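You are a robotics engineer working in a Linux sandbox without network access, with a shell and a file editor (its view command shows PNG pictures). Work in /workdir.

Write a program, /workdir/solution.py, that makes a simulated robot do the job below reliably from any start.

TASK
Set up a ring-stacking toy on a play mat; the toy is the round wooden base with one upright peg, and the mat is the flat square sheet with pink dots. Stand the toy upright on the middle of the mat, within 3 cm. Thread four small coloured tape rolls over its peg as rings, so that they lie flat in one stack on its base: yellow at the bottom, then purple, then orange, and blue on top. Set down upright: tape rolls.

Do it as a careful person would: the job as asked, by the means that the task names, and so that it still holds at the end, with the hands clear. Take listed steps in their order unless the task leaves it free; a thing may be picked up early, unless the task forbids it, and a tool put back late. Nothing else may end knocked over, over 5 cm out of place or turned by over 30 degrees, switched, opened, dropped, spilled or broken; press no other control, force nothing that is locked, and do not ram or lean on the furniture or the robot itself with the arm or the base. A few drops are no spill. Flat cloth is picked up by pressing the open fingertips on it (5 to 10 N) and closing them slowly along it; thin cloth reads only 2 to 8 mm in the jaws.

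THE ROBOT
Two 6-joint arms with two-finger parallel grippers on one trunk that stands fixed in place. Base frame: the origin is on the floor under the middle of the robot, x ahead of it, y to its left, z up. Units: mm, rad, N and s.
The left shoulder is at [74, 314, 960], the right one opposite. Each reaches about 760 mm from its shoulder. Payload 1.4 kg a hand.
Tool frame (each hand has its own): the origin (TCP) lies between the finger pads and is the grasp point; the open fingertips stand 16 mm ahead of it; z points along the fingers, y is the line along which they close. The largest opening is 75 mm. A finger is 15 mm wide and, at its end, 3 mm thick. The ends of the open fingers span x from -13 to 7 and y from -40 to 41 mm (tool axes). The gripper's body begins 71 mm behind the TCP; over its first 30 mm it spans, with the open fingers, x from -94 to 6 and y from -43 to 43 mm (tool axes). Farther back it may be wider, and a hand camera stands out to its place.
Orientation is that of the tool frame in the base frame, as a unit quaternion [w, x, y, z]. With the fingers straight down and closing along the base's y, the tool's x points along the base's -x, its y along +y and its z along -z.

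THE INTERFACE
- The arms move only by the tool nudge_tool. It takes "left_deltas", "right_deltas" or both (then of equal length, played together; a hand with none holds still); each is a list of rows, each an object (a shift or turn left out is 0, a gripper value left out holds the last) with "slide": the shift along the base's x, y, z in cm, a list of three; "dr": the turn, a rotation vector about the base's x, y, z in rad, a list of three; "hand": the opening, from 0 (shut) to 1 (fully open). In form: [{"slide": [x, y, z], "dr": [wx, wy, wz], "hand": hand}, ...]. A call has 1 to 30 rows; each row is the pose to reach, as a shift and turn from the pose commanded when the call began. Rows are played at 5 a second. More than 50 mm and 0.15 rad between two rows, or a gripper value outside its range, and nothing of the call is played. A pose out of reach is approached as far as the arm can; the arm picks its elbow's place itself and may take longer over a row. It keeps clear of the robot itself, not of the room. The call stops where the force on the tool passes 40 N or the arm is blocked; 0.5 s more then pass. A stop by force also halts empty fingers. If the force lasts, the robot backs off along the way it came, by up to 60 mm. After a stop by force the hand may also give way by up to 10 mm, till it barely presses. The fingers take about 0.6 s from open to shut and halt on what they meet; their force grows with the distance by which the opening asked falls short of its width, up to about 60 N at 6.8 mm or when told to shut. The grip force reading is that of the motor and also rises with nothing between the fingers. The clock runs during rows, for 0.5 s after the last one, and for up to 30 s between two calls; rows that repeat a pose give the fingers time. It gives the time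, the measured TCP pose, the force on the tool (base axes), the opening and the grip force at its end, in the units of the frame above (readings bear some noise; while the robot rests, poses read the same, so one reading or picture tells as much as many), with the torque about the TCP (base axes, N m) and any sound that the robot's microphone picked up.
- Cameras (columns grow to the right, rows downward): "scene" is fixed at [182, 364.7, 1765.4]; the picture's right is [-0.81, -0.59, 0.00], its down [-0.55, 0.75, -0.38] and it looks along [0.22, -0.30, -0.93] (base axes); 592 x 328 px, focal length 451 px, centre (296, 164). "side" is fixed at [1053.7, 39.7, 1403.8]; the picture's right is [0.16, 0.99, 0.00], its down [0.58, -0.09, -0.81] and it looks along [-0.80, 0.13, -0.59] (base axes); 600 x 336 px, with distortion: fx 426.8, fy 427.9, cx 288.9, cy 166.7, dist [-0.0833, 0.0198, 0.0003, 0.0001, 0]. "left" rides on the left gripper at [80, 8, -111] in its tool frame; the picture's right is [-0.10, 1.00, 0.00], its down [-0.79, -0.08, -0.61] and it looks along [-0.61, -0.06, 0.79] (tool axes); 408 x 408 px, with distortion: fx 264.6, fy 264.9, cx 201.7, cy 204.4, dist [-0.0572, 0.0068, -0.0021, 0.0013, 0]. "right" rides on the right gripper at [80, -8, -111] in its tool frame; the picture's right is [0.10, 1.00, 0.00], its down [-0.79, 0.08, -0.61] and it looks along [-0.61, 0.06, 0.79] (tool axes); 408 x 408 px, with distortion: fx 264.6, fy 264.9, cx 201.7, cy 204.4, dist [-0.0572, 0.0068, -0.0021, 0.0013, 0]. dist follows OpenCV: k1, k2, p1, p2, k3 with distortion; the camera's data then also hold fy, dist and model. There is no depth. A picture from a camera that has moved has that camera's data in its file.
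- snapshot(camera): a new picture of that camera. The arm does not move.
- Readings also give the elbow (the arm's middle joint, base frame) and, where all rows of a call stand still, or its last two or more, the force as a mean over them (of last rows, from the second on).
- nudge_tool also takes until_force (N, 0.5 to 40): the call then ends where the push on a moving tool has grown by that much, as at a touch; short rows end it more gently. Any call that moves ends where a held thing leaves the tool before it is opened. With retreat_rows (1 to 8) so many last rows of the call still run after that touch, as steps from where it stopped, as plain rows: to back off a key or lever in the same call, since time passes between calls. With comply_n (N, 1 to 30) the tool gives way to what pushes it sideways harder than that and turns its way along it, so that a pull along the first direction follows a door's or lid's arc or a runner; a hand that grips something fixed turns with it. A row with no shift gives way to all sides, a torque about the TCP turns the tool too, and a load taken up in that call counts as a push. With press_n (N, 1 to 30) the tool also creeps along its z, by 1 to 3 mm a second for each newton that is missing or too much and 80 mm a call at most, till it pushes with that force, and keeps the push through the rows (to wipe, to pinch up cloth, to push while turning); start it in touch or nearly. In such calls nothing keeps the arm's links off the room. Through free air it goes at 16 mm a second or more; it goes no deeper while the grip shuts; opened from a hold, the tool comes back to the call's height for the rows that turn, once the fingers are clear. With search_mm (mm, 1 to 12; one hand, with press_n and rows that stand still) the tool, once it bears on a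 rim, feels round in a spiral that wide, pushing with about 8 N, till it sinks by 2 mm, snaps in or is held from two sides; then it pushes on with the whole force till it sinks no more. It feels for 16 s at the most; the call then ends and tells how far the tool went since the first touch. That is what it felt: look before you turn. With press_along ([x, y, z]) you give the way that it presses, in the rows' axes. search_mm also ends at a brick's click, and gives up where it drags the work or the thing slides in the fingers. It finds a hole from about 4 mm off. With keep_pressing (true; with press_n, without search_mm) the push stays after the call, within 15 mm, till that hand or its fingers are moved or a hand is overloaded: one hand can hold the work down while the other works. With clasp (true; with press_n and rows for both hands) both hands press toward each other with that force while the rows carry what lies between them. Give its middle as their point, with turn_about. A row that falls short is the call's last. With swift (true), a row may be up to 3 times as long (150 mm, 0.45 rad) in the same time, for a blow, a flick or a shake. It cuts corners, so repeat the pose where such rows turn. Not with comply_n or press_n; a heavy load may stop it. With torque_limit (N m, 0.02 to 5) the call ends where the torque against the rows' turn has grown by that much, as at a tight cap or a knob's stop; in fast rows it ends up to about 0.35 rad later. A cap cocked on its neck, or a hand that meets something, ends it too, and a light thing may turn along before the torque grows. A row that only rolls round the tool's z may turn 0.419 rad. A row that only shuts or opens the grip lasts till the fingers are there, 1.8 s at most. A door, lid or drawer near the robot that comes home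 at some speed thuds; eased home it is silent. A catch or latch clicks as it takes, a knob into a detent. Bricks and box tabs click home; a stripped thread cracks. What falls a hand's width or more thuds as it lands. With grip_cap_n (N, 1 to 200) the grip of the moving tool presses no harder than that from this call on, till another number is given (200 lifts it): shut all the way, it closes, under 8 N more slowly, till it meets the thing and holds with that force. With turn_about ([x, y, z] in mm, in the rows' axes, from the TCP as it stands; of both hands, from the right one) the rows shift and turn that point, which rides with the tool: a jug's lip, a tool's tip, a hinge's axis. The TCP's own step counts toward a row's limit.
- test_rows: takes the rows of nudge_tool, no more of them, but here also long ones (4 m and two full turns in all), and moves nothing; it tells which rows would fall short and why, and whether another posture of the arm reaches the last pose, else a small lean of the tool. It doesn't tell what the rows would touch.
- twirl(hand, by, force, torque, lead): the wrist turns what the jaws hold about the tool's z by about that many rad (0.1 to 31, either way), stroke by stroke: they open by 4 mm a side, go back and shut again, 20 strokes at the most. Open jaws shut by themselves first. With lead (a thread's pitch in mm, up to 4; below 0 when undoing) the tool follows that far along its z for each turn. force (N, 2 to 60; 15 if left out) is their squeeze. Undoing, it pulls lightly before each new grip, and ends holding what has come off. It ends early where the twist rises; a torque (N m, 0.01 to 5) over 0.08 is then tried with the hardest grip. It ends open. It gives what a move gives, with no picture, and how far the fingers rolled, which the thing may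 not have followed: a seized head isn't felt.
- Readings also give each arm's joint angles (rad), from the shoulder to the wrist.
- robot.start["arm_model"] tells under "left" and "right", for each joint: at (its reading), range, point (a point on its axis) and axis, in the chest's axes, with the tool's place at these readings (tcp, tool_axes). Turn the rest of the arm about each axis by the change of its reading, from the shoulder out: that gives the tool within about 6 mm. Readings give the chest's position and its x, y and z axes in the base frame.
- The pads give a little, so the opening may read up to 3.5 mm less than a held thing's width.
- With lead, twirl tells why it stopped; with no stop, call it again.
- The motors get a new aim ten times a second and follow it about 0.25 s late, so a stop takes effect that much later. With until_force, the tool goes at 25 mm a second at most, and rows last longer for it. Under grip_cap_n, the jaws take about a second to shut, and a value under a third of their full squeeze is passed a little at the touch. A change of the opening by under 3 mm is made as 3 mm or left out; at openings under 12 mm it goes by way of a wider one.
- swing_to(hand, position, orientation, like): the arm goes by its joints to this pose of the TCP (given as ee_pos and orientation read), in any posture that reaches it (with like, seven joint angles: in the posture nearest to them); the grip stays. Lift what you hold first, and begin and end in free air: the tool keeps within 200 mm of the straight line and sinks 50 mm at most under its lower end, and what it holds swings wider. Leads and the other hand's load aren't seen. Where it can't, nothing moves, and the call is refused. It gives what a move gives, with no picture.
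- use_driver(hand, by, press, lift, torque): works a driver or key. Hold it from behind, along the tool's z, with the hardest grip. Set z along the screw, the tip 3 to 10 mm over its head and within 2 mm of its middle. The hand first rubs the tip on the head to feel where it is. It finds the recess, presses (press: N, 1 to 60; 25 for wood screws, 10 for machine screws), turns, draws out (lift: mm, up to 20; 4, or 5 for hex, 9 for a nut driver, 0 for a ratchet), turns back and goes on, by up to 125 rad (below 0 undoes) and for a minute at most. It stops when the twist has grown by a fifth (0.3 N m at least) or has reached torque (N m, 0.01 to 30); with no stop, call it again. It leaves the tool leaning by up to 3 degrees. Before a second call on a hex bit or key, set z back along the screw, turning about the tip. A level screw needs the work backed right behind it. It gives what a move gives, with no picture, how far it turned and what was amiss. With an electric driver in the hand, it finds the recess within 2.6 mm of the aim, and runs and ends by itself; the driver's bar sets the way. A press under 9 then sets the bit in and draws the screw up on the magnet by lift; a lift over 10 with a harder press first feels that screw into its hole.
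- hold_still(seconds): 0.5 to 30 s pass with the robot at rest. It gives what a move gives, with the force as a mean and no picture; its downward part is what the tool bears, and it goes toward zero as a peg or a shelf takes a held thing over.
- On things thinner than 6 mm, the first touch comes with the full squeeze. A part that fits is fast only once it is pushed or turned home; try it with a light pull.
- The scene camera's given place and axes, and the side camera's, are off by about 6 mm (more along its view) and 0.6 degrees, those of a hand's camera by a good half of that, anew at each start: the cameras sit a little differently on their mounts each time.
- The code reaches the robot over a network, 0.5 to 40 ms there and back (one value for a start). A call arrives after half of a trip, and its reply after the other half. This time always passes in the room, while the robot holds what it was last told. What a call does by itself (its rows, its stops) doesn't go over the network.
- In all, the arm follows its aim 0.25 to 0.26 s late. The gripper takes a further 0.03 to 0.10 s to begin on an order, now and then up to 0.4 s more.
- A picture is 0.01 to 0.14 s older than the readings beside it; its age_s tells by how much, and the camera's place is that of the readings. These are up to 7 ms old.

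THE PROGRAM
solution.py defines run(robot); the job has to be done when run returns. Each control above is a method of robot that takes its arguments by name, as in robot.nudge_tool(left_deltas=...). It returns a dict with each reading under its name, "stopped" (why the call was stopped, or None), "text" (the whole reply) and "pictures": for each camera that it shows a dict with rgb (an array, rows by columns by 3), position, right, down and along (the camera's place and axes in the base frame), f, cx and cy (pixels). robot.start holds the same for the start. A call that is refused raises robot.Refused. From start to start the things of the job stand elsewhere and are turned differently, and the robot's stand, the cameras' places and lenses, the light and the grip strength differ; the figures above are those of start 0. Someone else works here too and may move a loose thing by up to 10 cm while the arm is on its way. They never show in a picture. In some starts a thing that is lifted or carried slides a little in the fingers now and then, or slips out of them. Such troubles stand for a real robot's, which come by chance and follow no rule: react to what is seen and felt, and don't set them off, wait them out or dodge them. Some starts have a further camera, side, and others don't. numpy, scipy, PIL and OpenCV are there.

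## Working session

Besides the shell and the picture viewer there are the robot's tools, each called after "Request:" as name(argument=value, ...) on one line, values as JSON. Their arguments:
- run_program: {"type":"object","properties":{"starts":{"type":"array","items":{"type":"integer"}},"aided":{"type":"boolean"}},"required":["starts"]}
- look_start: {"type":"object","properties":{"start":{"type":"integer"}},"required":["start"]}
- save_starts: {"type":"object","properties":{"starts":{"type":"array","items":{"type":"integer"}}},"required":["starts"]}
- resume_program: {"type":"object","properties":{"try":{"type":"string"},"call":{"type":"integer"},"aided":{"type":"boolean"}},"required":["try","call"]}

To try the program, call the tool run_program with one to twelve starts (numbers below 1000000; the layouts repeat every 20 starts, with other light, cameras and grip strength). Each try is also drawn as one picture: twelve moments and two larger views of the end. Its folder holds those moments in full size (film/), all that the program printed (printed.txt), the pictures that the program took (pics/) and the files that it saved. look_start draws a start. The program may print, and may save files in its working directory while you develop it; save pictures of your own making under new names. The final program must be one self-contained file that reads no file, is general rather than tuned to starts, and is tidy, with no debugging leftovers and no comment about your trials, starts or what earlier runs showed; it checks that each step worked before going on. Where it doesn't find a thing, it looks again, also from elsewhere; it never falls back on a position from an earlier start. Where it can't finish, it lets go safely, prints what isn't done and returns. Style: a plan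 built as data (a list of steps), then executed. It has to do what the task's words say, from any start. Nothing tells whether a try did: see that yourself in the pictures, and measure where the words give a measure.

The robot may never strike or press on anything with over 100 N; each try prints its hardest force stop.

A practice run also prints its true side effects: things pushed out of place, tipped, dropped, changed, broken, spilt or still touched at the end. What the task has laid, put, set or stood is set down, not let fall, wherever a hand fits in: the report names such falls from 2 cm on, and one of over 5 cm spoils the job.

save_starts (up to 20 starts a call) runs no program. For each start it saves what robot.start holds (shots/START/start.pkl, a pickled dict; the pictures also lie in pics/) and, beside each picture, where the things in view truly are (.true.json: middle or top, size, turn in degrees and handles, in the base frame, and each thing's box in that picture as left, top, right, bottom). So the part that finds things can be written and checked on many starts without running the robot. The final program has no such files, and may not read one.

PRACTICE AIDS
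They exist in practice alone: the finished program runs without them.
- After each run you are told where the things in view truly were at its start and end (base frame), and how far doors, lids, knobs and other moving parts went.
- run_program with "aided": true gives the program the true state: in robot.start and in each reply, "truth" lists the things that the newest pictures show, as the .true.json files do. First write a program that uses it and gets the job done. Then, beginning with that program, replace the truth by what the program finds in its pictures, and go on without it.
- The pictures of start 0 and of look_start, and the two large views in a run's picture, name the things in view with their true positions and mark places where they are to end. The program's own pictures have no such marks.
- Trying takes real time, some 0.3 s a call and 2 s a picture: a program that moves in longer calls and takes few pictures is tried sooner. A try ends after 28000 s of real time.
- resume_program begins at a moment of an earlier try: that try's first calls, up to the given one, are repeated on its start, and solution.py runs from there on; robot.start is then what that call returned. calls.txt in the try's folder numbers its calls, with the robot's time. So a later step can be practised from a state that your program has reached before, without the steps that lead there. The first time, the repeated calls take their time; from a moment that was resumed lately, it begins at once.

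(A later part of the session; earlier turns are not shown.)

```bash
cd /workdir && cat src/f_job.py src/z_dev.py build.sh
```

```text
# ----------------------------------------------------------------------------------------- job

GOOD_MATCH = 0.73
SAFE_HEIGHT = PEG_TOP + 40.0     # of the tool above the desk while it travels
TOY_LIFT = 38.0
MAT_TOLERANCE = 18.0
ASKEW = np.radians(9.0)
REACH = 700.0
ATTEMPTS = 8


@dataclass
class Load:
    """What the working hand holds: the thing in the tool frame, and where it stood."""
    thing: Thing
    origin: np.ndarray
    width: float


class Job:
    """What is known about the desk, and the actions on it."""

    def __init__(self, robot):
        self.rig = Rig(robot)
        self.calibration = self.rig.calibration
        self.fixed_cameras = [name for name in robot.start["pictures"] if name not in HANDS]
        self.things, self.stack, self.vacated, self.shunned = {}, [], [], []
        self.calibrated, self.parked = set(), set()
        self.hand = self.load = self.grasp = None
        self.mat_found = self.toy_checked = False
        self.survey([View(robot.start["pictures"][name]) for name in self.fixed_cameras])

    # What is where.

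    def on_desk(self, point):
        return np.r_[point[:2], self.calibration.desk]

    def seat(self, level):
        """Foot of the ring at this level of the stack."""
        return self.things["toy"].foot + (BASE_HEIGHT + level * ROLL_HEIGHT) * UP

    def nearest_hand(self, place):
        return min(HANDS, key=lambda hand: flat_distance(place, self.rig.arms[hand].pivots[0]))

    def obstacles(self, name):
        skipped = ["mat", name] + (self.stack if name == "toy" else []) + ([self.load.thing.name] if self.load else [])
        return [thing for other, thing in self.things.items() if other not in skipped]

    def rings_on(self, toy):
        """The stack as it would lie on the toy at this pose."""
        return [Thing(name, self.things[name].foot + toy.foot - self.things["toy"].foot) for name in self.stack]

    def note(self, thing):
        if thing.name == "toy":
            self.things.update({ring.name: ring for ring in self.rings_on(thing)})
        self.things[thing.name] = thing

    def free_places(self, name):
        """Places for a roll: where things have been taken from, and the corners of the mat."""
        corners = self.calibration.mat + turn((self.calibration.mat_turn + np.pi / 4 + np.arange(4) * np.pi / 2)[:, None]
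                                              * UP) @ [88.0, 0.0, 0.0]
        return [place for place in self.vacated + list(corners) if flat_distance(place, self.calibration.mat) > 80
                and all(distance_to(other, place + 5 * UP) > ROLL_RADIUS + 8 for other in self.obstacles(name))]

    # Looking.

    def sightings(self, views, name):
        """Likely places of a thing that are within the arms' reach, best first."""
        found = [c for view in views for c in candidates(view, name, self.on_desk([380.0, 0.0]), 680.0)]
        found = [(score, foot) for score, foot in found if score > 0.3
                 and flat_distance(foot, self.rig.arms[self.nearest_hand(foot)].pivots[0]) < REACH
                 and (not self.mat_found or flat_distance(foot, self.calibration.mat) < 560)]
        return sorted(found, key=lambda c: -c[0])

    def survey(self, views):
        for name in COLOURS:
            found = self.sightings(views, name)
            if found and found[0][0] > 0.45:
                self.things[name] = Thing(name, found[0][1])

    def wide_views(self):
        """Pictures of the desk: from the fixed cameras, then from each hand as it turns on the spot."""
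        self.park_both()
        yield [self.rig.picture(camera) for camera in self.fixed_cameras]
        for side, hand in zip((1, -1), HANDS):
            for bearing, yaw, tilt in ((-0.5, 0.0, 0.1), (0.0, 0.5, 0.1), (-0.5, -1.3, -0.1), (0.3, 1.5, -0.1)):
                self.take_up(hand)
                self.go(self.rig.arms[hand].from_polar([side * bearing, 300.0, self.calibration.desk + 270, side * yaw, tilt]))
                yield [self.rig.look(hand)]

    def likely_places(self, name):
        if name in self.things:
            yield self.things[name].foot
        tried = []
        for views in self.wide_views():
            for _, foot in self.sightings(views, name)[:2]:
                if all(flat_distance(foot, other) > 60 for other in tried):
                    tried.append(foot)
                    yield foot

    def look_from(self, target, heading, tilt, height=SAFE_HEIGHT, opening=None):
        self.go(best_vantage(self.rig, self.hand, target, heading, tilt, height), opening)
        return self.rig.look(self.hand)

    def overlook(self, target, yaw=0.0, tilt=-0.2):
        """A picture of the target from high up."""
        return self.look_from(target, self.rig.arms[self.hand].bearing(target) + yaw, tilt, SAFE_HEIGHT + 40, FULL_OPENING)

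    def search(self, name):
        recognise = self.read_mat if name == "mat" else lambda view, near: self.spot(view, name, near)
        for place in self.likely_places(name):
            self.take_up(self.nearest_hand(place))
            for _ in range(3):
                view = self.overlook(place)
                if recognise(view, self.on_desk(place)):
                    return
                found = candidates(view, name, self.on_desk(place), 220.0)
                if not found or flat_distance(found[0][1], place) < 25:
                    break
                place = found[0][1]
        if name != "toy" or not self.stack:
            self.things.pop(name, None)
        raise Trouble(f"cannot find {name}")

    def read_mat(self, view, near):
        seen = self.calibration.learn_mat(self.hand, view, near)
        self.calibration.place(self.hand, view)
        if seen:
            self.things["mat"] = Thing("mat", self.calibration.mat)
        return seen

    def measure(self, view, guess):
        """Fit a thing that is not held, from a rough guess: upright, unless it clearly leans."""
        hidden = self.obstacles(guess.name) + ([self.load.thing.moved(*view.tool)] if self.load else [])
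        thing = guess
        for _ in range(3):
            start = Thing(guess.name, thing.level_foot)
            thing = fit_outline(view, start, hidden + (self.rings_on(start) if guess.name == "toy" else []))
            if flat_distance(thing.foot, start.foot) < 6 or thing.match < 0.3:
                break
        thing.axis = UP
        if guess.name in ORDER and thing.match > 0.4:
            leaning = fit_outline(view, guess if guess.lean > ASKEW else thing, hidden, (15.0, 15.0, 10.0), 0.4)
            if leaning.lean > ASKEW and leaning.match > thing.match + 0.02:
                return leaning
        return thing

    def spot(self, view, name, near=None):
        """Measure a thing that lies on the desk, near where it was; None if it is not there."""
        known = self.things.get(name)
        guesses = [known] if known is not None and known.match else []
        near = self.on_desk(known.foot if near is None else near)
        guesses += [Thing(name, foot) for _, foot in candidates(view, name, near, 150.0)[:2]]
        for guess in guesses:
            thing = self.measure(view, guess)
            if thing.match > GOOD_MATCH and -15 < thing.lowest - self.calibration.desk < 25:
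                self.note(thing)
                return thing
        return None

    def spot_neighbours(self, view, name, around):
        """Bring up to date the loose rolls, other than the named one, that may lie around a place."""
        for other in ORDER:
            known = self.things.get(other)
            if other not in self.stack + [name] and (known is None or flat_distance(known.foot, around) < 260):
                self.spot(view, other, around)

    def spot_ring(self, view, level):
        """Whether the roll for this level lies flat in its place on the peg."""
        seat = self.seat(level)
        ring = fit_outline(view, Thing(ORDER[level], seat), [Thing("peg", seat + 2 * UP)], (8.0, 8.0, 0.5), 0.01)
        if ring.match < GOOD_MATCH - 0.08 or flat_distance(ring.foot, seat) > 12:
            return False
        self.note(Thing(ring.name, np.r_[ring.foot[:2], seat[2]], UP, ring.match))
        return True

    def still_holding(self):
        return abs(self.rig.arms[self.hand].opening - self.load.width) < 6

    def spot_load(self, view):
        """Measure how the held thing lies in the fingers now; returns its pose."""
        guess = self.load.thing.moved(*view.tool)
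        if not self.still_holding():
            raise Trouble(f"{guess.name} has left the fingers")
        if guess.name == "toy":
            hidden = self.rings_on(guess)
        else:
            hidden = [self.things["toy"]] if guess.name in ("yellow", "orange") and "toy" in self.things else []
        thing = fit_outline(view, guess, hidden, (4.0, 4.0, 4.0), 0.08)
        if np.linalg.norm(thing.middle - guess.middle) > 3:
            thing = fit_outline(view, thing, hidden, (4.0, 4.0, 4.0), 0.08)
        if thing.match < GOOD_MATCH - 0.08:
            raise Trouble(f"{thing.name} does not sit well in the fingers")
        self.load.thing = thing.relative(*view.tool)
        return thing

    # Moving.

    def go(self, pose, opening=None, height=SAFE_HEIGHT):
        self.rig.travel(self.hand, pose, self.calibration.desk + height, opening)

    def park(self, hand):
        if hand not in self.parked:
            side, height = (1 if hand == "left" else -1), self.calibration.desk + 260
            self.rig.travel(hand, self.rig.arms[hand].from_polar([side * 0.8, 250.0, height, 0.0, 0.0]), height - 60)
            self.parked.add(hand)

    def park_both(self):
        for hand in HANDS:
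            self.park(hand)

    def take_up(self, hand):
        """Make this the working hand, with the other one out of its way."""
        self.park(HANDS[hand == "left"])
        self.parked.discard(hand)
        self.hand = hand
        if self.mat_found and hand not in self.calibrated:
            self.calibrate()

    def calibrate(self):
        """Read the mat from three sides.  What was measured before follows the corrected mat."""
        good, before = 0, self.calibration.mat
        for yaw, tilt in ((0.0, 0.45), (1.2, -0.2), (-1.2, -0.2), (0.5, 0.1), (-0.5, 0.1)):
            good += self.read_mat(self.overlook(self.calibration.mat, yaw, tilt), self.calibration.mat)
            if good == 3:
                break
        if good < 2:
            self.mat_found = False
            raise Trouble("the mat is not where it was")
        self.calibrated.add(self.hand)
        shift = self.calibration.mat - before
        if np.linalg.norm(shift) < 30:
            for thing in self.obstacles("mat"):
                thing.foot = thing.foot + shift * (thing.match > 0 or thing.name in self.stack)
            self.vacated = [place + shift for place in self.vacated]

    def choose_grasp(self, thing, goal, peg_length=0.0, view=None):
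        grasps = [best_grasp(self.rig, hand, thing, goal, self.obstacles(thing.name), peg_length, view, self.shunned)
                  for hand in HANDS]
        return min(grasps, key=lambda grasp: grasp.cost + 0.4 * (grasp.hand != self.hand))

    def pick(self, name, goal, peg_length=0.0):
        """Take a thing in a way that suits its goal, and lift it a little.  False if there is no such way.

        goal is a function, as the goal's place gets known better while the hand looks around.
        """
        view = None
        for _ in range(7):
            if name not in self.things:
                self.search(name)
            thing = self.things[name]
            self.grasp = self.choose_grasp(thing, goal(), peg_length, view)
            if view is not None and (self.grasp.cost >= IMPOSSIBLE or peg_length and thing.lean > ASKEW):
                return False
            if view is not None and self.grasp.hand == self.hand and self.close_in(name):
                return True
            self.take_up(self.grasp.hand if self.grasp.cost < IMPOSSIBLE else self.nearest_hand(thing.foot))
            heading = self.grasp.pick if self.grasp.hand == self.hand else self.rig.arms[self.hand].bearing(thing.foot)
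            view = self.look_from(self.things[name].foot, heading, min(self.grasp.tilt, 0.5), opening=APPROACH_OPENING)
            if self.spot(view, name):
                self.spot_neighbours(view, name, self.things[name].foot)
            else:
                view = None
                self.search(name)
        raise Trouble(f"{name} keeps moving")

    def close_in(self, name):
        """Go down round a thing and grip it.  False if it turns out to lie otherwise."""
        def pose():
            return grip_pose(name, self.things[name].level_foot, self.grasp.pick, self.grasp.tilt)

        planned = self.things[name]
        self.go(raised(pose(), 45.0), APPROACH_OPENING)
        for height in (45.0, 0.0, 0.0):
            thing = self.spot(self.rig.look(self.hand), name)
            if not thing or flat_distance(thing.middle, planned.middle) > 9 or thing.lean > planned.lean + ASKEW:
                return False
            miss = self.rig.pose(self.hand) - pose()
            if np.hypot(*miss[:2]) < 3.0 and abs(miss[2]) < 2.0:
                break
            if height and np.hypot(*miss[:2]) > 4:
                self.rig.glide(self.hand, raised(pose(), 35.0))
            self.rig.glide(self.hand, pose())
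        if np.abs(self.rig.pose(self.hand) - pose())[:3].max() > 6:
            raise Trouble(f"the fingers cannot get round {name}")
        width = self.rig.grip(self.hand, 30.0 if name == "toy" else 20.0)
        if abs(width + 1.0 - 2 * (PEG_RADIUS if name == "toy" else ROLL_RADIUS)) > 5:
            raise Trouble(f"the fingers missed {name}")
        held = thing.relative(*self.rig.tool(self.hand))
        held.foot[1] -= held.at(PEG_GRIP if name == "toy" else ROLL_HEIGHT / 2)[1]
        self.load = Load(held, np.r_[thing.middle[:2], thing.lowest], width)
        if thing.lean < ASKEW and thing.lowest < self.calibration.desk + 8:
            self.vacated.append(self.load.origin)
        self.rig.rise(self.hand, 18.0)
        self.spot_load(self.rig.look(self.hand))
        return True

    def carry_pose(self, place, heading=None):
        """Pose at which the held thing is centred over a place, with its lowest point at that height."""
        heading = self.grasp.place if heading is None else heading
        held = self.load.thing.moved(np.zeros(3), tool_axes(heading, self.grasp.tilt))
        return np.r_[place - np.r_[held.middle[:2], held.lowest], heading, self.grasp.tilt]

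    def carry(self, place, heading=None):
        """Bring the held thing over a place and look at it; the toy travels low, a roll above the peg."""
        pose = self.carry_pose(place + TOY_LIFT * UP, heading)
        self.go(pose, height=pose[2] - self.calibration.desk if self.load.thing.name == "toy" else SAFE_HEIGHT)
        view = self.rig.look(self.hand)
        self.spot_load(view)
        return view

    def lower(self, pose):
        """Go slowly down to a pose; returns by how much the hand stays above it."""
        for _ in range(2):
            self.rig.glide(self.hand, pose, 5.0)
            lag = self.rig.pose(self.hand)[2] - pose[2]
            if not 2.5 < lag < 8.0:
                break
        return lag

    def let_go(self):
        thing = self.load.thing.moved(*self.rig.tool(self.hand))
        self.note(Thing(thing.name, np.r_[thing.middle[:2], thing.lowest], UP, thing.match))
        self.load = None
        self.rig.release(self.hand, APPROACH_OPENING)
        self.lift_clear()

    def lift_clear(self):
        pose = self.rig.pose(self.hand)
        if pose[2] < self.calibration.desk + SAFE_HEIGHT - 10:
            self.rig.glide(self.hand, raised(pose, self.calibration.desk + SAFE_HEIGHT - pose[2]), 16.0)

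    def move_aside(self, name, goal=None, peg_length=0.0):
        """Lay a roll flat on a free place, if a goal is given one from which it can be brought there."""
        def cost(place):
            onward = 0.0 if goal is None else self.choose_grasp(Thing(name, place), goal, peg_length).cost
            return self.choose_grasp(self.things[name], place).cost + onward

        places = [place for place in self.free_places(name) if flat_distance(place, self.things[name].foot) > 40]
        place = min(places, key=cost, default=None)
        if place is None or not self.pick(name, lambda: place):
            raise Trouble(f"there is no way to take {name}")
        self.carry(place)
        self.lower(self.carry_pose(place - UP))
        self.let_go()

    def recover(self):
        """Get back to empty fingers above the desk: what is still held is set down where it was."""
        if self.grasp:
            self.shunned.append(self.grasp)
        if self.load:
            self.rig.pause(0.5)
            if not self.still_holding():
                self.note(Thing(self.load.thing.name, self.on_desk(self.rig.pose(self.hand))))
                self.load = None
        if self.load:
            name, origin = self.load.thing.name, self.load.origin
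            places = [origin] if name == "toy" else self.free_places(name) or [origin]
            place = min(places, key=lambda place: flat_distance(place, origin))
            heading = self.grasp.pick + self.rig.arms[self.hand].bearing(place) - self.rig.arms[self.hand].bearing(origin)
            pose = self.carry_pose(place, heading)
            self.go(raised(pose, 20.0), height=SAFE_HEIGHT)
            self.lower(pose)
            self.let_go()
        elif self.hand:
            if self.rig.arms[self.hand].opening < APPROACH_OPENING - 5:
                self.rig.release(self.hand, APPROACH_OPENING)
            self.lift_clear()
        self.grasp = None

    # The steps.

    def find_mat(self):
        self.search("mat")
        self.mat_found = True

    def toy_stands_on_mat(self):
        return self.toy_checked and flat_distance(self.things["toy"].foot, self.calibration.mat) < MAT_TOLERANCE

    def inspect(self, view=None):
        """See where the mat lies and where the toy stands; returns the picture that shows the toy."""
        self.toy_checked = False
        if view is None or not (self.read_mat(view, self.calibration.mat) and self.spot(view, "toy")):
            self.take_up(self.hand)
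            view = self.overlook(self.calibration.mat)
            if not self.read_mat(view, self.calibration.mat):
                self.find_mat()
                view = self.overlook(self.calibration.mat)
            if not self.spot(view, "toy"):
                self.search("toy")
                view = self.overlook(self.things["toy"].foot)
        self.toy_checked = True
        return view

    def stand_toy(self):
        if "toy" in self.things and flat_distance(self.things["toy"].foot, self.calibration.mat) < 60:
            self.inspect()
            if self.toy_stands_on_mat():
                return
        self.toy_checked = False
        for thing in self.obstacles("toy"):
            if flat_distance(thing.foot, self.calibration.mat) < BASE_RADIUS + ROLL_RADIUS + 12:
                self.move_aside(thing.name)
        if not self.pick("toy", lambda: self.calibration.mat):
            raise Trouble("there is no way to take the toy")
        for _ in range(3):
            middle = self.calibration.mat
            self.read_mat(self.carry(middle), middle)
            if flat_distance(middle, self.calibration.mat) < 8:
                break
        if self.lower(self.carry_pose(self.calibration.mat - UP)) > 8:
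            raise Trouble("the toy does not go down")
        self.let_go()
        self.inspect()

    def confirm_ring(self, view):
        """Add the next roll to the stack if it is seen to lie there."""
        for yaw in (0.0, 0.7, None):
            if self.spot_ring(view, len(self.stack)):
                self.stack.append(ORDER[len(self.stack)])
                return True
            if yaw is not None:
                view = self.overlook(self.things["toy"].foot, yaw)
                self.spot(view, "toy")
        return False

    def aim_at_peg(self, view):
        """Measure the held roll and the toy; returns how far the roll is from the peg's axis."""
        roll = self.spot_load(view)
        if not self.spot(view, "toy") or not self.toy_stands_on_mat():
            self.toy_checked = False
            raise Trouble("the toy is not where it was")
        if angle_between(tool_axes(0.0, self.grasp.tilt) @ self.load.thing.axis, UP) > 2 * ASKEW:
            raise Trouble(f"{roll.name} has turned in the fingers")
        return flat_distance(roll.middle, self.things["toy"].foot)

    def thread(self, name):
        level, known = len(self.stack), self.things.get(name)
        peg_length = PEG_TOP - BASE_HEIGHT - level * ROLL_HEIGHT

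        def pose(height):
            return self.carry_pose(self.seat(level) + height * UP)

        if (known is None or flat_distance(known.foot, self.seat(level)) < 60) and self.confirm_ring(self.inspect()):
            return
        if not self.pick(name, lambda: self.seat(level), peg_length):
            self.move_aside(name, self.seat(level), peg_length)
            return
        self.aim_at_peg(self.look_from(self.seat(level), self.grasp.place, self.grasp.tilt))
        for height in (20, 12, 12, 12):
            self.rig.glide(self.hand, pose(peg_length + height), 10.0)
            if self.aim_at_peg(self.rig.look(self.hand)) < 3.5:
                break
        else:
            raise Trouble(f"{name} does not come to rest over the peg")
        for height in np.linspace(peg_length + 2, 8, 2 + int(peg_length / 35)):
            self.rig.glide(self.hand, pose(height), 6.0)
            if self.rig.pose(self.hand)[2] - pose(height)[2] > 9:
                raise Trouble(f"{name} catches on the peg")
        if self.lower(pose(float(peg_excess(peg_length, self.grasp.tilt)) - 1.0)) > 8:
            raise Trouble(f"{name} does not go down")
        self.let_go()
        if not self.confirm_ring(self.inspect(self.look_from(self.seat(level), self.grasp.place, self.grasp.tilt))):
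            raise Trouble(f"{name} is not seen on the stack")


@dataclass
class Step:
    """One step of the job: what it is, how it is done, and how to tell that it holds."""
    words: str
    action: object
    holds: object
    attempts: int = 0


def make_plan(job):
    plan = [Step("find the mat", job.find_mat, lambda: job.mat_found),
            Step("stand the toy on the middle of the mat", job.stand_toy, job.toy_stands_on_mat)]
    return plan + [Step(f"thread the {name} roll over the peg", lambda name=name: job.thread(name),
                        lambda name=name: name in job.stack) for name in ORDER]


def attempt(words, action, times=1):
    for _ in range(times):
        try:
            action()
            return True
        except (Trouble, ValueError, cv2.error) as trouble:
            print(f"Trouble with '{words}': {trouble}.")
    return False


def run(robot):
    """Do the first step that does not hold, again and again, till all of them hold."""
    job = Job(robot)
    plan = make_plan(job)
    while True:
        step = next((step for step in plan if not step.holds()), None)
        if step is None or step.attempts == ATTEMPTS:
            break
        step.attempts += 1
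        if not attempt(step.words, step.action) and not attempt("let go safely", job.recover, 4):
            break
    attempt("clear the hands", job.park_both, 2)
    undone = [step.words for step in plan if not step.holds()]
    print("Not done: " + "; ".join(undone) + "." if undone else "Done.")


# ---- development only
import builtins, pickle, time, traceback
np.set_printoptions(precision=1, suppress=True, linewidth=220)
OUT = open("out.txt", "w")
def log(*a): builtins.print(*a, file=OUT, flush=True)
_print = print
def print(*a): _print(*a); log("!!", *a)
STATE = dict(n=0, truth={}, clock=0, views=[])
class Rec:
    def __init__(s, robot):
        s.r = robot; s.log = [("start", {}, robot.start)]; s.start = robot.start; s.Refused = robot.Refused; s.truth(robot.start)
    def truth(s, r):
        T = r.get("truth")
        if T: STATE["truth"] = T["things"] if isinstance(T, dict) else T
    def __getattr__(s, n):
        f = getattr(s.r, n)
        def g(**k):
            if STATE["n"] > 500: raise SystemError("too many calls")
            r = f(**k); s.log.append((n, k, r)); s.truth(r); STATE["n"] += 1; STATE["clock"] = r.get("clock", STATE["clock"]); STATE["last"] = r
            extra = [l for l in r["text"].split("\n") if "sound" in l or "heard" in l or "short" in l]
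            if r["stopped"] or extra: log("  STOP", STATE["n"], r["stopped"], extra)
            return r
        return g
def true_of(t):
    nm = "tape roll stand" if t.name == "toy" else "washi tape roll"
    c = [x for x in STATE["truth"] if x["name"] == nm]
    if not c: return ""
    mid = t.at(52 if t.name == "toy" else 7.5)
    x = min(c, key=lambda x: np.linalg.norm(x["centre"] - mid))
    return "true %s tilt %s err %s" % (np.array(x["centre"]), x["tilt"], mid - x["centre"])
_fit = fit_outline
def fit_outline(view, guess, *a, **k):
    t = _fit(view, guess, *a, **k)
    rel = t.relative(*view.tool)
    if len(a) > 2 and a[2] == 0.4 and t.lean < ASKEW: return t
    log("    fit", STATE["n"], t.name, t.foot, "d", t.foot - guess.foot, "lean %.1f m %.2f" % (np.degrees(t.lean), t.match), "tool", rel.at(7.5), true_of(t))
    STATE["views"].append((STATE["n"], dict(point=view.point, axes=view.axes, tool=view.tool, opening=view.opening), t.__dict__.copy(), guess.__dict__.copy(), [h.__dict__.copy() for h in (a[0] if a else [])], a[1:], k))
    return t
def wrap_method(cls, name, after):
    f = getattr(cls, name)
    def g(self, *a, **k):
        r = f(self, *a, **k); after(self, r, *a, **k); return r
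    setattr(cls, name, g)
def moved(kind):
    def after(rig, r, hand, pose, *a, **k):
        e = rig.pose(hand) - pose
        log("  %s %d t=%.0f %s" % (kind, STATE["n"], STATE["clock"], hand[0]), pose[:3], np.degrees(pose[3:]), "err", e[:3], np.degrees(wrap(e[3:])), "F", STATE["last"][hand + "_force"])
    return after
wrap_method(Rig, "travel", moved("travel")); wrap_method(Rig, "glide", moved("glide"))
wrap_method(Rig, "grip", lambda rig, r, hand, f: log("  grip", STATE["n"], r, STATE["last"][hand + "_grip_force"]))
wrap_method(Rig, "release", lambda rig, r, hand, f: log("  release", STATE["n"]))
wrap_method(Job, "read_mat", lambda j, r, *a: log("    mat", STATE["n"], r, j.calibration.mat, np.degrees(j.calibration.errors(j.hand)[0]), j.calibration.errors(j.hand)[2]))
wrap_method(Job, "choose_grasp", lambda j, g, *a, **k: log("grasp", g.name, g.hand, "%.2f" % g.cost, np.degrees([g.tilt, g.pick, g.place])))
_run = run
def run(robot):
    robot = Rec(robot); t0 = time.time()
    try: _run(robot)
    except BaseException: _print(traceback.format_exc()[-900:]); log(traceback.format_exc())
    finally:
        _print("calls", STATE["n"], "clock", STATE["clock"], "real %.0f" % (time.time() - t0))
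        pickle.dump(robot.log, open("log.pkl", "wb")); pickle.dump(STATE["views"], open("fits.pkl", "wb"))
cd /workdir
if [ "$1" = final ]; then cat src/[a-y]_*.py > solution.py; else cat src/*.py > solution.py; fi
python3 -c "import ast;ast.parse(open('solution.py').read())" && wc -l solution.py
```

```bash
cd /workdir && grep -n -B28 -A14 '!! Trouble' runs/008_start30/out.txt | cut -c1-220
```

```text
48-  glide 40 t=80 r [ 349.6 -279.8  876.7] [ -7.3 -20. ] err [-0.9 -1.4 -0.5] [0.2 0. ] F [-0.2, 0.8, 1.1]
49-  glide 41 t=82 r [ 349.6 -279.8  848. ] [ -7.3 -20. ] err [-0.3  0.  -1.3] [ 0.1 -0.3] F [-0.4, 0.0, 1.0]
50-  glide 42 t=84 r [ 349.6 -279.8  819.3] [ -7.3 -20. ] err [-0.6 -0.5 -0.3] [-0.1 -0.3] F [-1.9, -0.6, 1.3]
51-  glide 43 t=86 r [ 349.6 -279.8  790.7] [ -7.3 -20. ] err [-0.2 -0.4 -1.4] [-0. -0.] F [-0.6, 0.4, 0.3]
52-  glide 44 t=88 r [ 349.6 -279.8  781.7] [ -7.3 -20. ] err [-0.1  0.   0.6] [0.3 0.2] F [-0.8, -1.1, 0.9]
53-  release 45
54-  glide 46 t=92 r [ 348.5 -280.   892.5] [ -7.  -19.9] err [2.3 0.1 1.8] [-0.2  0.6] F [4.0, -0.3, -0.8]
55-  travel 47 t=93 r [ 348.1 -279.7  892.5] [ -7.3 -20. ] err [-0.7 -1.3  1.2] [-0.1 -0.3] F [-1.6, 0.5, 1.3]
56-    mat 48 True [ 349.3 -279.9  749.4] [-0.   0.   0.1  1.4 -2.6 -0.5] [1.4 1.2 2.6]
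57-    fit 48 toy [ 347.1 -279.   751.2] d [-1.   0.7  0.8] lean 0.0 m 0.97 tool [-47.    1.6 127.6] true [ 357. -285.  802.] tilt 0 err [-9.9  6.   1.2]
58-    fit 48 yellow [ 349.6 -281.2  763.2] d [ 2.5 -2.1 -0. ] lean 0.4 m 0.72 tool [-45.3  -0.2 115.4] true [ 358. -287.  770.] tilt 0 err [-8.4  5.8  0.7]
59-grasp purple right 1.21 [-25.    0.6  27.2]
60-  travel 49 t=97 r [ 196.  -438.   893.4] [  0.6 -25. ] err [-0.5 -0.6  1. ] [-0.1 -0.1] F [3.1, -0.8, 0.2]
61-    fit 50 purple [ 190.7 -443.9  754.3] d [-1.3  0.1  4.9] lean 0.0 m 0.93 tool [-52.2  -5.7 122.4] true [ 202. -446.  757.] tilt 0 err [-11.3   2.1   4.8]
62-    fit 50 orange [ 142.  -562.8  753.9] d [-0.7  1.1  4.5] lean 0.0 m 0.86 tool [  -7.1 -124.1  143.2] true [ 151. -566.  757.] tilt 0 err [-9.   3.2  4.4]
63-grasp purple right 1.05 [-25.   -1.7  27.2]
64-  travel 51 t=99 r [ 194.1 -444.   821.2] [ -1.7 -25. ] err [-2.2  0.1 -0.8] [ 0.  -0.8] F [-0.6, 2.0, 1.8]
65-    fit 52 purple [ 189.6 -442.9  753.3] d [-1.1  1.  -1. ] lean 0.1 m 0.94 tool [-24.3   1.7  54.9] true [ 202. -446.  757.] tilt 0 err [-12.4   3.1   3.8]
66-  glide 53 t=101 r [ 192.9 -443.   775.2] [ -1.7 -25. ] err [-1.2  0.1  0.1] [ 0.3 -0.3] F [0.0, 0.0, 1.7]
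67-    fit 54 purple [ 190.  -441.1  752.2] d [ 0.4  1.8 -1.1] lean 0.1 m 0.96 tool [-5.4  1.8 14.8] true [ 202. -446.  757.] tilt 0 err [-12.    4.9   2.7]
68-  grip 55 43.2 15.9
69-  glide 56 t=105 r [ 191.6 -442.8  792.1] [ -1.4 -25.3] err [ 3.7 -2.5  1.4] [-0.2  0.8] F [-1.1, 0.0, -2.8]
70-    fit 57 purple [ 193.7 -445.9  771.9] d [-0.1 -0.2  0.4] lean 1.2 m 0.91 tool [-4.6 -0.2 13.3] true [ 205. -450.  777.] tilt 1 err [-11.3   4.2   2.4]
71-  travel 58 t=110 r [ 347.1 -279.   893.4] [ 27.2 -25. ] err [-1.  -1.8 -0.6] [-0.2 -0.2] F [-4.9, -1.7, -0.1]
72-    fit 59 purple [ 344.5 -281.6  870.8] d [ 0.1  0.1 -0.5] lean 1.0 m 0.85 tool [-4.9 -0.1 13.7] true [ 354. -288.  878.] tilt 1 err [-9.4  6.5  0.3]
73-    fit 59 toy [ 347.3 -278.4  751.6] d [0.1 0.7 0.4] lean 0.0 m 0.00 tool [-59.1   1.6 119.8] true [ 357. -285.  802.] tilt 0 err [-9.7  6.6  1.6]
74-    fit 59 toy [ 347.2 -278.4  750.6] d [6.1 0.7 1.3] lean 0.0 m 0.00 tool [-59.4   1.6 120.7] true [ 357. -285.  802.] tilt 0 err [-9.8  6.6  0.6]
75-    fit 59 toy [ 466.  -302.8  749.5] d [16.9 -5.8  0.1] lean 0.0 m 0.00 tool [-145.8  -74.    81.5] true [ 357. -285.  802.] tilt 0 err [109.  -17.8  -0.5]
76:!! Trouble with 'thread the purple roll over the peg': the toy is not where it was.
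77-  travel 61 t=116 r [ 191.4 -441.   794.4] [ -1.7 -25. ] err [-1.8  0.6 -0.3] [ 0.4 -0.7] F [-0.7, 0.2, 3.2]
78-  glide 62 t=118 r [ 191.4 -441.   774.4] [ -1.7 -25. ] err [-2.1  1.8 -0.7] [-0.5 -0.3] F [-1.5, 0.2, 2.3]
79-  release 63
80-  glide 64 t=122 r [ 188.1 -438.1  893.4] [ -2.3 -25.3] err [ 2.  -1.1  1.5] [-0.1  0.3] F [0.7, -0.2, -2.0]
81-  travel 65 t=126 r [ 349.3 -279.9  933.4] [  4.  -11.5] err [ 1.8 -0.6 -1.2] [-0.3 -0.2] F [-4.2, -1.3, -1.5]
82-    mat 66 True [ 349.4 -279.8  749.5] [-0.   0.   0.1  1.4 -2.6 -0.5] [1.4 1.2 2.6]
83-    fit 66 toy [ 347.9 -277.6  751.7] d [0.8 1.4 0.5] lean 0.0 m 0.97 tool [-32.5   4.  170.2] true [ 357. -285.  802.] tilt 0 err [-9.1  7.4  1.7]
84-grasp purple right 2.25 [-25.   -1.4  39. ]
85-  travel 67 t=131 r [ 187.8 -439.2  893.5] [ -1.4 -25. ] err [0.1 1.  0.2] [0.5 0.5] F [4.1, -0.8, -0.3]
86-    fit 68 purple [ 188.6 -441.3  754.4] d [ 0.8 -2.1  3. ] lean 0.0 m 0.90 tool [-55.5  -2.9 119.7] true [ 200. -444.  757.] tilt 0 err [-11.4   2.7   4.9]
87-    fit 68 orange [ 142.  -562.4  754.1] d [-0.   0.4  0.2] lean 0.0 m 0.87 tool [ -14.9 -124.7  138.5] true [ 151. -566.  757.] tilt 0 err [-9.   3.6  4.6]
88-grasp purple right 1.71 [-20.  -36.2  16. ]
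89-  travel 69 t=135 r [ 190.6 -442.8  821.2] [-36.2 -20. ] err [-1.   1.  -1.3] [-0.2 -0.2] F [-2.4, 2.1, 1.8]
90-    fit 70 purple [ 189.3 -438.6  752.7] d [ 0.7  2.7 -1.7] lean 0.0 m 0.94 tool [-18.6   2.5  56.8] true [ 200. -444.  757.] tilt 0 err [-10.7   5.4   3.2]
```

```bash
cd /workdir && grep -n -B14 -A30 '!! Trouble' runs/008_start22/out.txt | cut -c1-220; cat t_dist.py t_shift.py t_show.py; python3 t_dist.py '008*'; python3 t_shift.py '008*'
```

```text
9-  travel 9 t=36 l [503.2 116.1 930.2] [-99.3  17.2] err [ 0.5 -0.3 -1.7] [-0.1  0.4] F [7.2, -1.8, 2.3]
10-    mat 10 True [493.1  47.3 747.3] [0.  0.7 0.3 2.8 0.1 0.4] [-1.1 -2.2  1.4]
11-  travel 11 t=43 l [451.5 314.3 891.3] [ 2.1 18. ] err [-0.1 -1.   0.6] [0.2 0.1] F [5.3, -0.6, 0.3]
12-    fit 12 toy [508.  326.2 746. ] d [ 7.  -1.8 -1.4] lean 0.4 m 0.99 tool [-11.6  10.6 150. ] true [520. 324. 802.] tilt 0 err [-12.1   1.8  -4. ]
13-    fit 12 toy [508.1 326.2 745.9] d [ 0.  0. -0.] lean 0.4 m 0.99 tool [-11.6  10.6 150.1] true [520. 324. 802.] tilt 0 err [-12.    1.8  -4.1]
14-grasp toy left 0.04 [ 18.    3.3 -30.3]
15-  travel 13 t=46 l [504.  326.  884.2] [ 3.3 18. ] err [-1.  -0.3  0.5] [-0.3  0.1] F [3.0, -1.0, 2.3]
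16-    fit 14 toy [507.7 326.  745.3] d [-0.3 -0.2 -0.6] lean 0.5 m 0.99 tool [ 36.2  -0.2 127.3] true [520. 324. 802.] tilt 0 err [-12.4   1.6  -4.7]
17-  glide 15 t=48 l [503.7 325.7 838.5] [ 3.3 18. ] err [ 0.6 -0.3  0.9] [ 0.1 -0.2] F [2.0, -0.7, 2.8]
18-    fit 16 toy [507.  325.8 744.8] d [-0.7 -0.2 -0.5] lean 0.5 m 0.98 tool [23.8 -0.3 84.4] true [520. 324. 802.] tilt 0 err [-13.2   1.3  -5.2]
19-  grip 17 15.4 30.0
20-  glide 18 t=52 l [503.2 326.  855.4] [ 3.6 17.7] err [-2.5 -0.9 -3.2] [-0.2 -0.7] F [-0.4, -0.3, -2.9]
21-    fit 19 toy [503.4 326.1 760. ] d [ 0.6  0.4 -0.1] lean 0.6 m 0.97 tool [21.8  0.6 82.5] true [516. 325. 815.] tilt 1 err [-12.2   0.7  -3. ]
22-  STOP 20 stopped in row 8 (left hand): the held thing left the tool; the commanded pose is now the measured one []
23:!! Trouble with 'stand the toy on the middle of the mat': the left arm fell short (stopped in row 8 (left hand): the held thing left the tool; the commanded pose is now the measured one).
24-  release 22
25-  glide 23 t=58 l [512.5 275.7 891.4] [-2.7 17.2] err [-0.4 -0.1 -0.9] [ 0.1 -0.2] F [-0.4, 0.5, -2.2]
26-grasp toy left 0.21 [ 18.  -37.6 -41.8]
27-  travel 24 t=61 l [475.6 304.  891.4] [-37.6  18. ] err [-2.3  1.  -0.5] [-0.1 -0.1] F [5.5, -0.2, 0.7]
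28-    fit 25 toy [501.9 312.1 746. ] d [ 4.5 -5.6 -1.4] lean 0.2 m 0.99 tool [ 23.6  24.  137.1] true [515. 311. 802.] tilt 0 err [-13.2   1.   -4. ]
29-    fit 25 toy [501.9 312.1 746. ] d [ 0.  0. -0.] lean 0.2 m 0.99 tool [ 23.6  24.  137.1] true [515. 311. 802.] tilt 0 err [-13.2   1.   -4. ]
30-    fit 25 yellow [476.1 166.1 745.7] d [ 0.2 -4.  -1.7] lean 0.1 m 0.87 tool [ -41.7 -107.3  158.7] true [490. 164. 757.] tilt 0 err [-13.9   2.1  -3.8]
31-grasp toy left 0.24 [ 18.  -32.9 -41.8]
32-  travel 26 t=64 l [498.5 314.3 884.2] [-32.9  18. ] err [ 0.2 -1.2 -0.2] [0.1 0.3] F [1.9, 0.2, 2.1]
33-    fit 27 toy [502.  312.6 745.2] d [ 0.1  0.5 -0.8] lean 0.2 m 0.99 tool [ 37.2   1.6 126.6] true [515. 311. 802.] tilt 0 err [-13.1   1.4  -4.8]
34-  glide 28 t=66 l [498.6 314.8 838.4] [-32.9  18. ] err [ 0.2 -0.9 -0.2] [0.2 0.1] F [0.5, -0.2, 2.4]
35-    fit 29 toy [501.2 312.2 745.2] d [-0.8 -0.4 -0. ] lean 0.3 m 0.99 tool [22.6  0.2 82.8] true [515. 311. 802.] tilt 0 err [-14.    1.1  -4.8]
36-  grip 30 15.4 30.1
37-  glide 31 t=70 l [498.1 314.8 853. ] [-32.8  17.9] err [-0.9 -0.3 -3.5] [-0.1 -0.4] F [-3.7, -0.5, -3.6]
38-    fit 32 toy [500.1 312.1 759.7] d [ 1.5 -0.8 -0.5] lean 0.4 m 0.97 tool [20.   0.1 80.6] true [514. 311. 816.] tilt 1 err [-13.6   1.1  -4.3]
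39-  travel 33 t=75 l [488.7  51.3 876. ] [-41.8  18. ] err [-1.1  1.1 -0.8] [ 0.5 -0.4] F [-7.7, 5.1, -3.3]
40-    fit 34 toy [491.2  48.9 780.9] d [ 0.7 -0.6 -4.5] lean 0.7 m 0.98 tool [20.6  0.  85.1] true [505.  52. 836.] tilt 0 err [-14.3  -2.7  -3.2]
41-    fit 34 toy [491.2  48.9 780.8] d [ 0. -0. -0.] lean 0.7 m 0.98 tool [20.6  0.  85.2] true [505.  52. 836.] tilt 0 err [-14.3  -2.7  -3.2]
42-    mat 34 True [491.4  47.3 750.5] [0.  0.4 0.  3.4 0.1 0.2] [-1.1 -2.1  1.3]
43-  glide 35 t=78 l [486.3  51.8 845.1] [-41.8  18. ] err [ 3.1 -1.4  4.9] [-0.5  0.5] F [4.3, -2.6, 3.6]
44-  glide 36 t=79 l [486.3  51.8 845.1] [-41.8  18. ] err [ 4.4 -2.3  5.4] [0.1 1.4] F [2.4, -0.3, 0.4]
45-  release 37
46-  glide 38 t=82 l [487.5  51.  894.5] [-41.4  18.7] err [1.3 0.9 0.1] [-0.  -0.1] F [5.3, -3.8, 1.0]
47-  travel 39 t=84 l [448.8  72.2 934.5] [-30.4  11.5] err [-0.1  0.4 -4.6] [-0.1 -0.5] F [3.0, -1.4, -1.7]
48-    mat 40 True [491.4  47.2 750.5] [0.  0.4 0.  3.4 0.1 0.2] [-1.1 -2.   1.3]
49-    fit 40 toy [495.1  45.4 751.7] d [-2.7  1.5 -2.4] lean 0.2 m 0.97 tool [-21.3   0.3 178.6] true [509.  48. 802.] tilt 0 err [-14.1  -2.5   1.7]
50-grasp yellow left 1.29 [ 35.  -29.3 -41.8]
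51-  travel 41 t=87 l [403.1 207.1 894.5] [-29.3  28.6] err [-0.7  0.7  0.2] [-0.2 -0.1] F [6.2, -3.3, 0.9]
52-    fit 42 yellow [477.5 163.3 749.5] d [ 1.5 -2.8  3.9] lean 0.0 m 0.87 tool [-12.1  -1.7 164.1] true [490. 164. 757.] tilt 0 err [-12.5  -0.7   0. ]
53-grasp yellow left 1.23 [ 35.  -29.6 -41.8]
# look for third-party moves and slides in the logs (aided runs)
import pickle,sys,glob,re,numpy as np
np.set_printoptions(precision=1,suppress=True)
for run in sorted(sum([glob.glob('runs/'+a) for a in sys.argv[1:]],[])):
    msg=[]; last={}; held=None
    for l in open(run+'/out.txt'):
        if l.startswith('  grip'): held=None
        m=re.match(r'\s+fit (\d+) (\w+) \[(.*?)\].*lean ([\d.]+) m ([\d.]+) tool \[(.*?)\](?: true \[(.*?)\] tilt (\d+))?',l)
        if not m or float(m[5])<0.6: continue
        n,nm=int(m[1]),m[2]; foot,tool=np.array(m[3].split(),float),np.array(m[6].split(),float)
        true=np.array(m[7].split(),float) if m[7] else None
        if nm!='toy' and foot[2]>758 and tool[2]<30:
            if held is not None and held[0]==nm and np.linalg.norm(tool-held[1])>3: msg.append(f'slide {nm}@{n} {tool-held[1]} lean {m[4]}')
            held=(nm,tool)
        if true is not None:
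            if int(m[8])>4: msg.append(f'tilt {nm}@{n} {m[8]}')
            if true[2]<(804 if nm=='toy' else 759):
                if nm in last and np.linalg.norm(true-last[nm])>8 and (nm!='toy' or np.linalg.norm(true-last[nm])<130): msg.append(f'moved {nm}@{n} {true-last[nm]}')
                last[nm]=true
    print(run[5:],'; '.join(msg))
import pickle,sys,glob,re,numpy as np
np.set_printoptions(precision=0,suppress=True)
for run in sorted(sum([glob.glob('runs/'+a) for a in sys.argv[1:]],[])):
    L=pickle.load(open(run+'/log.pkl','rb')); out=open(run+'/out.txt').read().split('\n'); g={}; cur=''
    for l in out:
        if l.startswith('grasp'): cur=l.split()[1][0]+l.split('[')[1].split()[0]
        m=re.match(r'\s+\w+ (\d+)',l)
        if m: g[int(m[1])]=cur
    last={}; msg=[]
    for i,(n,k,r) in enumerate(L):
        T=r.get('truth') or []; T=T['things'] if isinstance(T,dict) else T
        for t in T:
            nm=t.get('name')
            if nm in('dotted paper sheet','tape roll stand') and 'centre' in t:
                c=np.array(t['centre'])
                if nm in last and 1.5<np.linalg.norm(c-last[nm][0])<12 and abs(c[2]-last[nm][0][2])<2 and c[2]<804: msg.append(f"{nm[0]}{last[nm][1]}-{i}({g.get(i)}){(c-last[nm][0])[:2]}")
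                last[nm]=(c,i)
    print(run[5:],' '.join(msg))
exec(open('dv.py').read())
F=load_fits(sys.argv[1]); size=int(sys.argv[2]); sc=int(sys.argv[3]); ims=[]
for a in sys.argv[5:]:
    n,nm=int(a[:-1]),a[-1]
    ims.append(crop([f for f in F if f['n']==n and f['t'].name[0]==nm][-1],size,sc))
tiles(ims,int(sys.argv[4]))
008_start13 
008_start16 moved blue@108 [ 24. -58.   0.]; slide blue@121 [0.7 0.  3.5] lean 0.6
008_start19 
008_start20 moved yellow@32 [  9. -58.   0.]; moved yellow@34 [ 1. -9.  0.]
008_start21 
008_start22 moved toy@25 [ -5. -13.   0.]
008_start23 
008_start25 moved yellow@31 [ 55. -19.   0.]; moved yellow@33 [19. -7.  0.]
008_start26 moved purple@56 [53. 10.  0.]
008_start27 
008_start30 moved orange@92 [-34.  -7.   0.]; moved orange@94 [-19.  -4.   0.]
008_start4 slide yellow@38 [2.4 0.  2.5] lean 2.7
008_start13 t16-17(t10.)[0. 2.]
008_start16 
008_start19 
008_start20 t18-19(t10.)[-1.  4.]
008_start21 t21-22(t25.)[0. 2.] d26-27(t25.)[ 2. -3.]
008_start22 t35-36(t18.)[ 2. -1.]
008_start23 t44-45(y-20.)[-4.  4.] d44-45(y-20.)[-4.  4.]
008_start25 t17-18(t10.)[-1.  3.] t23-24(t10.)[ 2. -1.]
008_start26 t25-26(t10.)[-1.  1.]
008_start27 
008_start30 t16-17(t18.)[-1.  2.]
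008_start4 
```

```bash
cd /workdir && cat dv.py && python3 t_show.py runs/008_start30 400 1 2 59t 59p && ls runs/008_start30/pics | head -30
```

```text
import pickle,json,sys,time,glob,os
for f in 'a_head b_vision c_arm'.split(): exec(open(f'/workdir/src/{f}.py').read())
np.set_printoptions(precision=1,suppress=True,linewidth=200)
def replay(run,verbose=False,maxn=99):
    L=pickle.load(open(run+'/log.pkl','rb')); s=L[0][2]
    T=s['truth']; T=T['things'] if isinstance(T,dict) else T
    arms={h:Arm(h,s) for h in HANDS}; cal=Calibration(arms); V=[]; cnt={h:0 for h in HANDS}
    mat=np.array([t for t in T if 'dotted' in t['name']][0]['centre'])
    for i,(n,k,r) in enumerate(L):
        if 'left_ee_pos' in r:
            for a in arms.values(): a.read(r)
        if n=='snapshot' and k['camera'] in HANDS:
            h=k['camera']; a=arms[h]; v=View(r['pictures'][h]); ax=v.axes@a.camera[1].T; a.read_pose(v.point-ax@a.camera[0],ax)
            v.joints=a.joints; v.opening=a.opening; cal.place(h,v); V.append((i,h,v)); cnt[h]+=1
            if cnt[h]>maxn: continue
            f=cal.learn_fingertips(h,v); cal.place(h,v); m=cal.learn_mat(h,v,mat)
    for i,h,v in V: cal.place(h,v)
    return cal,V,T,mat
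def draw(v,things,col=(0,255,0),sc=2,im=None):
    if im is None: im=cv2.resize(np.clip(v.rgb*1.3,0,255).astype(np.uint8)[...,::-1],None,fx=sc,fy=sc,interpolation=cv2.INTER_CUBIC)
    a=np.linspace(0,2*np.pi,40)
    for t in things:
        F=frame_on(t.axis); rim=(F[:,:2]@[np.cos(a),np.sin(a)]).T
        circ=[(r,z) for r,*e in t.cylinders for z in e]
        if t.name in ORDER: circ.append((ROLL_HOLE,ROLL_HEIGHT))
        for r,z in circ:
            p=(v.project(t.at(z)+r*rim)+0.5)*sc-0.5
            cv2.polylines(im,[np.round(p*16).astype(np.int32)],False,col,1,cv2.LINE_AA,4)
    return im
def truths(T):
    R=[t for t in T if t['name']=='washi tape roll']; out={}
    for n,t in zip(ORDER,R): out[n]=Thing(n,np.array([*t['centre'][:2],750.0]))
    t=[t for t in T if t['name']=='tape roll stand'][0]; out['toy']=Thing('toy',np.array([*t['centre'][:2],750.0]))
    return out
def load_fits(run):
    L=pickle.load(open(run+'/log.pkl','rb')); out=[]
    for n,cam,t,g,hid,a,k in pickle.load(open(run+'/fits.pkl','rb')):
        name,kw,r=L[n]; v=View(r['pictures'][kw['camera']]); v.__dict__.update(cam); v.hide_gripper()
        T=r.get('truth',[]); T=T['things'] if isinstance(T,dict) else T
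        out.append(dict(n=n,v=v,t=Thing(**t),g=Thing(**g),hid=[Thing(**h) for h in hid],a=a,k=k,T=T,hand=kw['camera']))
    return out
def tiles(ims,cols,out='v/a.png'):
    while len(ims)%cols: ims.append(ims[0]*0)
    cv2.imwrite(out,np.vstack([np.hstack(ims[i:i+cols]) for i in range(0,len(ims),cols)]))
def crop(f,size=130,sc=3,things=None):
    v=f['v']; im=draw(v,[f['t']] if things is None else things,sc=sc); c=np.clip(v.project(f['t'].middle),size/2,408-size/2)
    x,y=((c-size/2)*sc).astype(int); im=im[y:y+size*sc,x:x+size*sc].copy()
    cv2.putText(im,'%d %s %.2f'%(f['n'],f['t'].name,f['t'].match),(4,16),0,0.55,(0,0,255),2); return im
000_left.json
000_left.png
000_right.json
000_right.png
000_scene.json
000_scene.png
000_side.json
000_side.png
004_right.json
004_right.png
007_right.json
007_right.png
010_right.json
010_right.png
014_right.json
014_right.png
017_right.json
017_right.png
019_right.json
019_right.png
021_right.json
021_right.png
025_right.json
025_right.png
028_right.json
028_right.png
034_right.json
034_right.png
037_right.json
037_right.png
```

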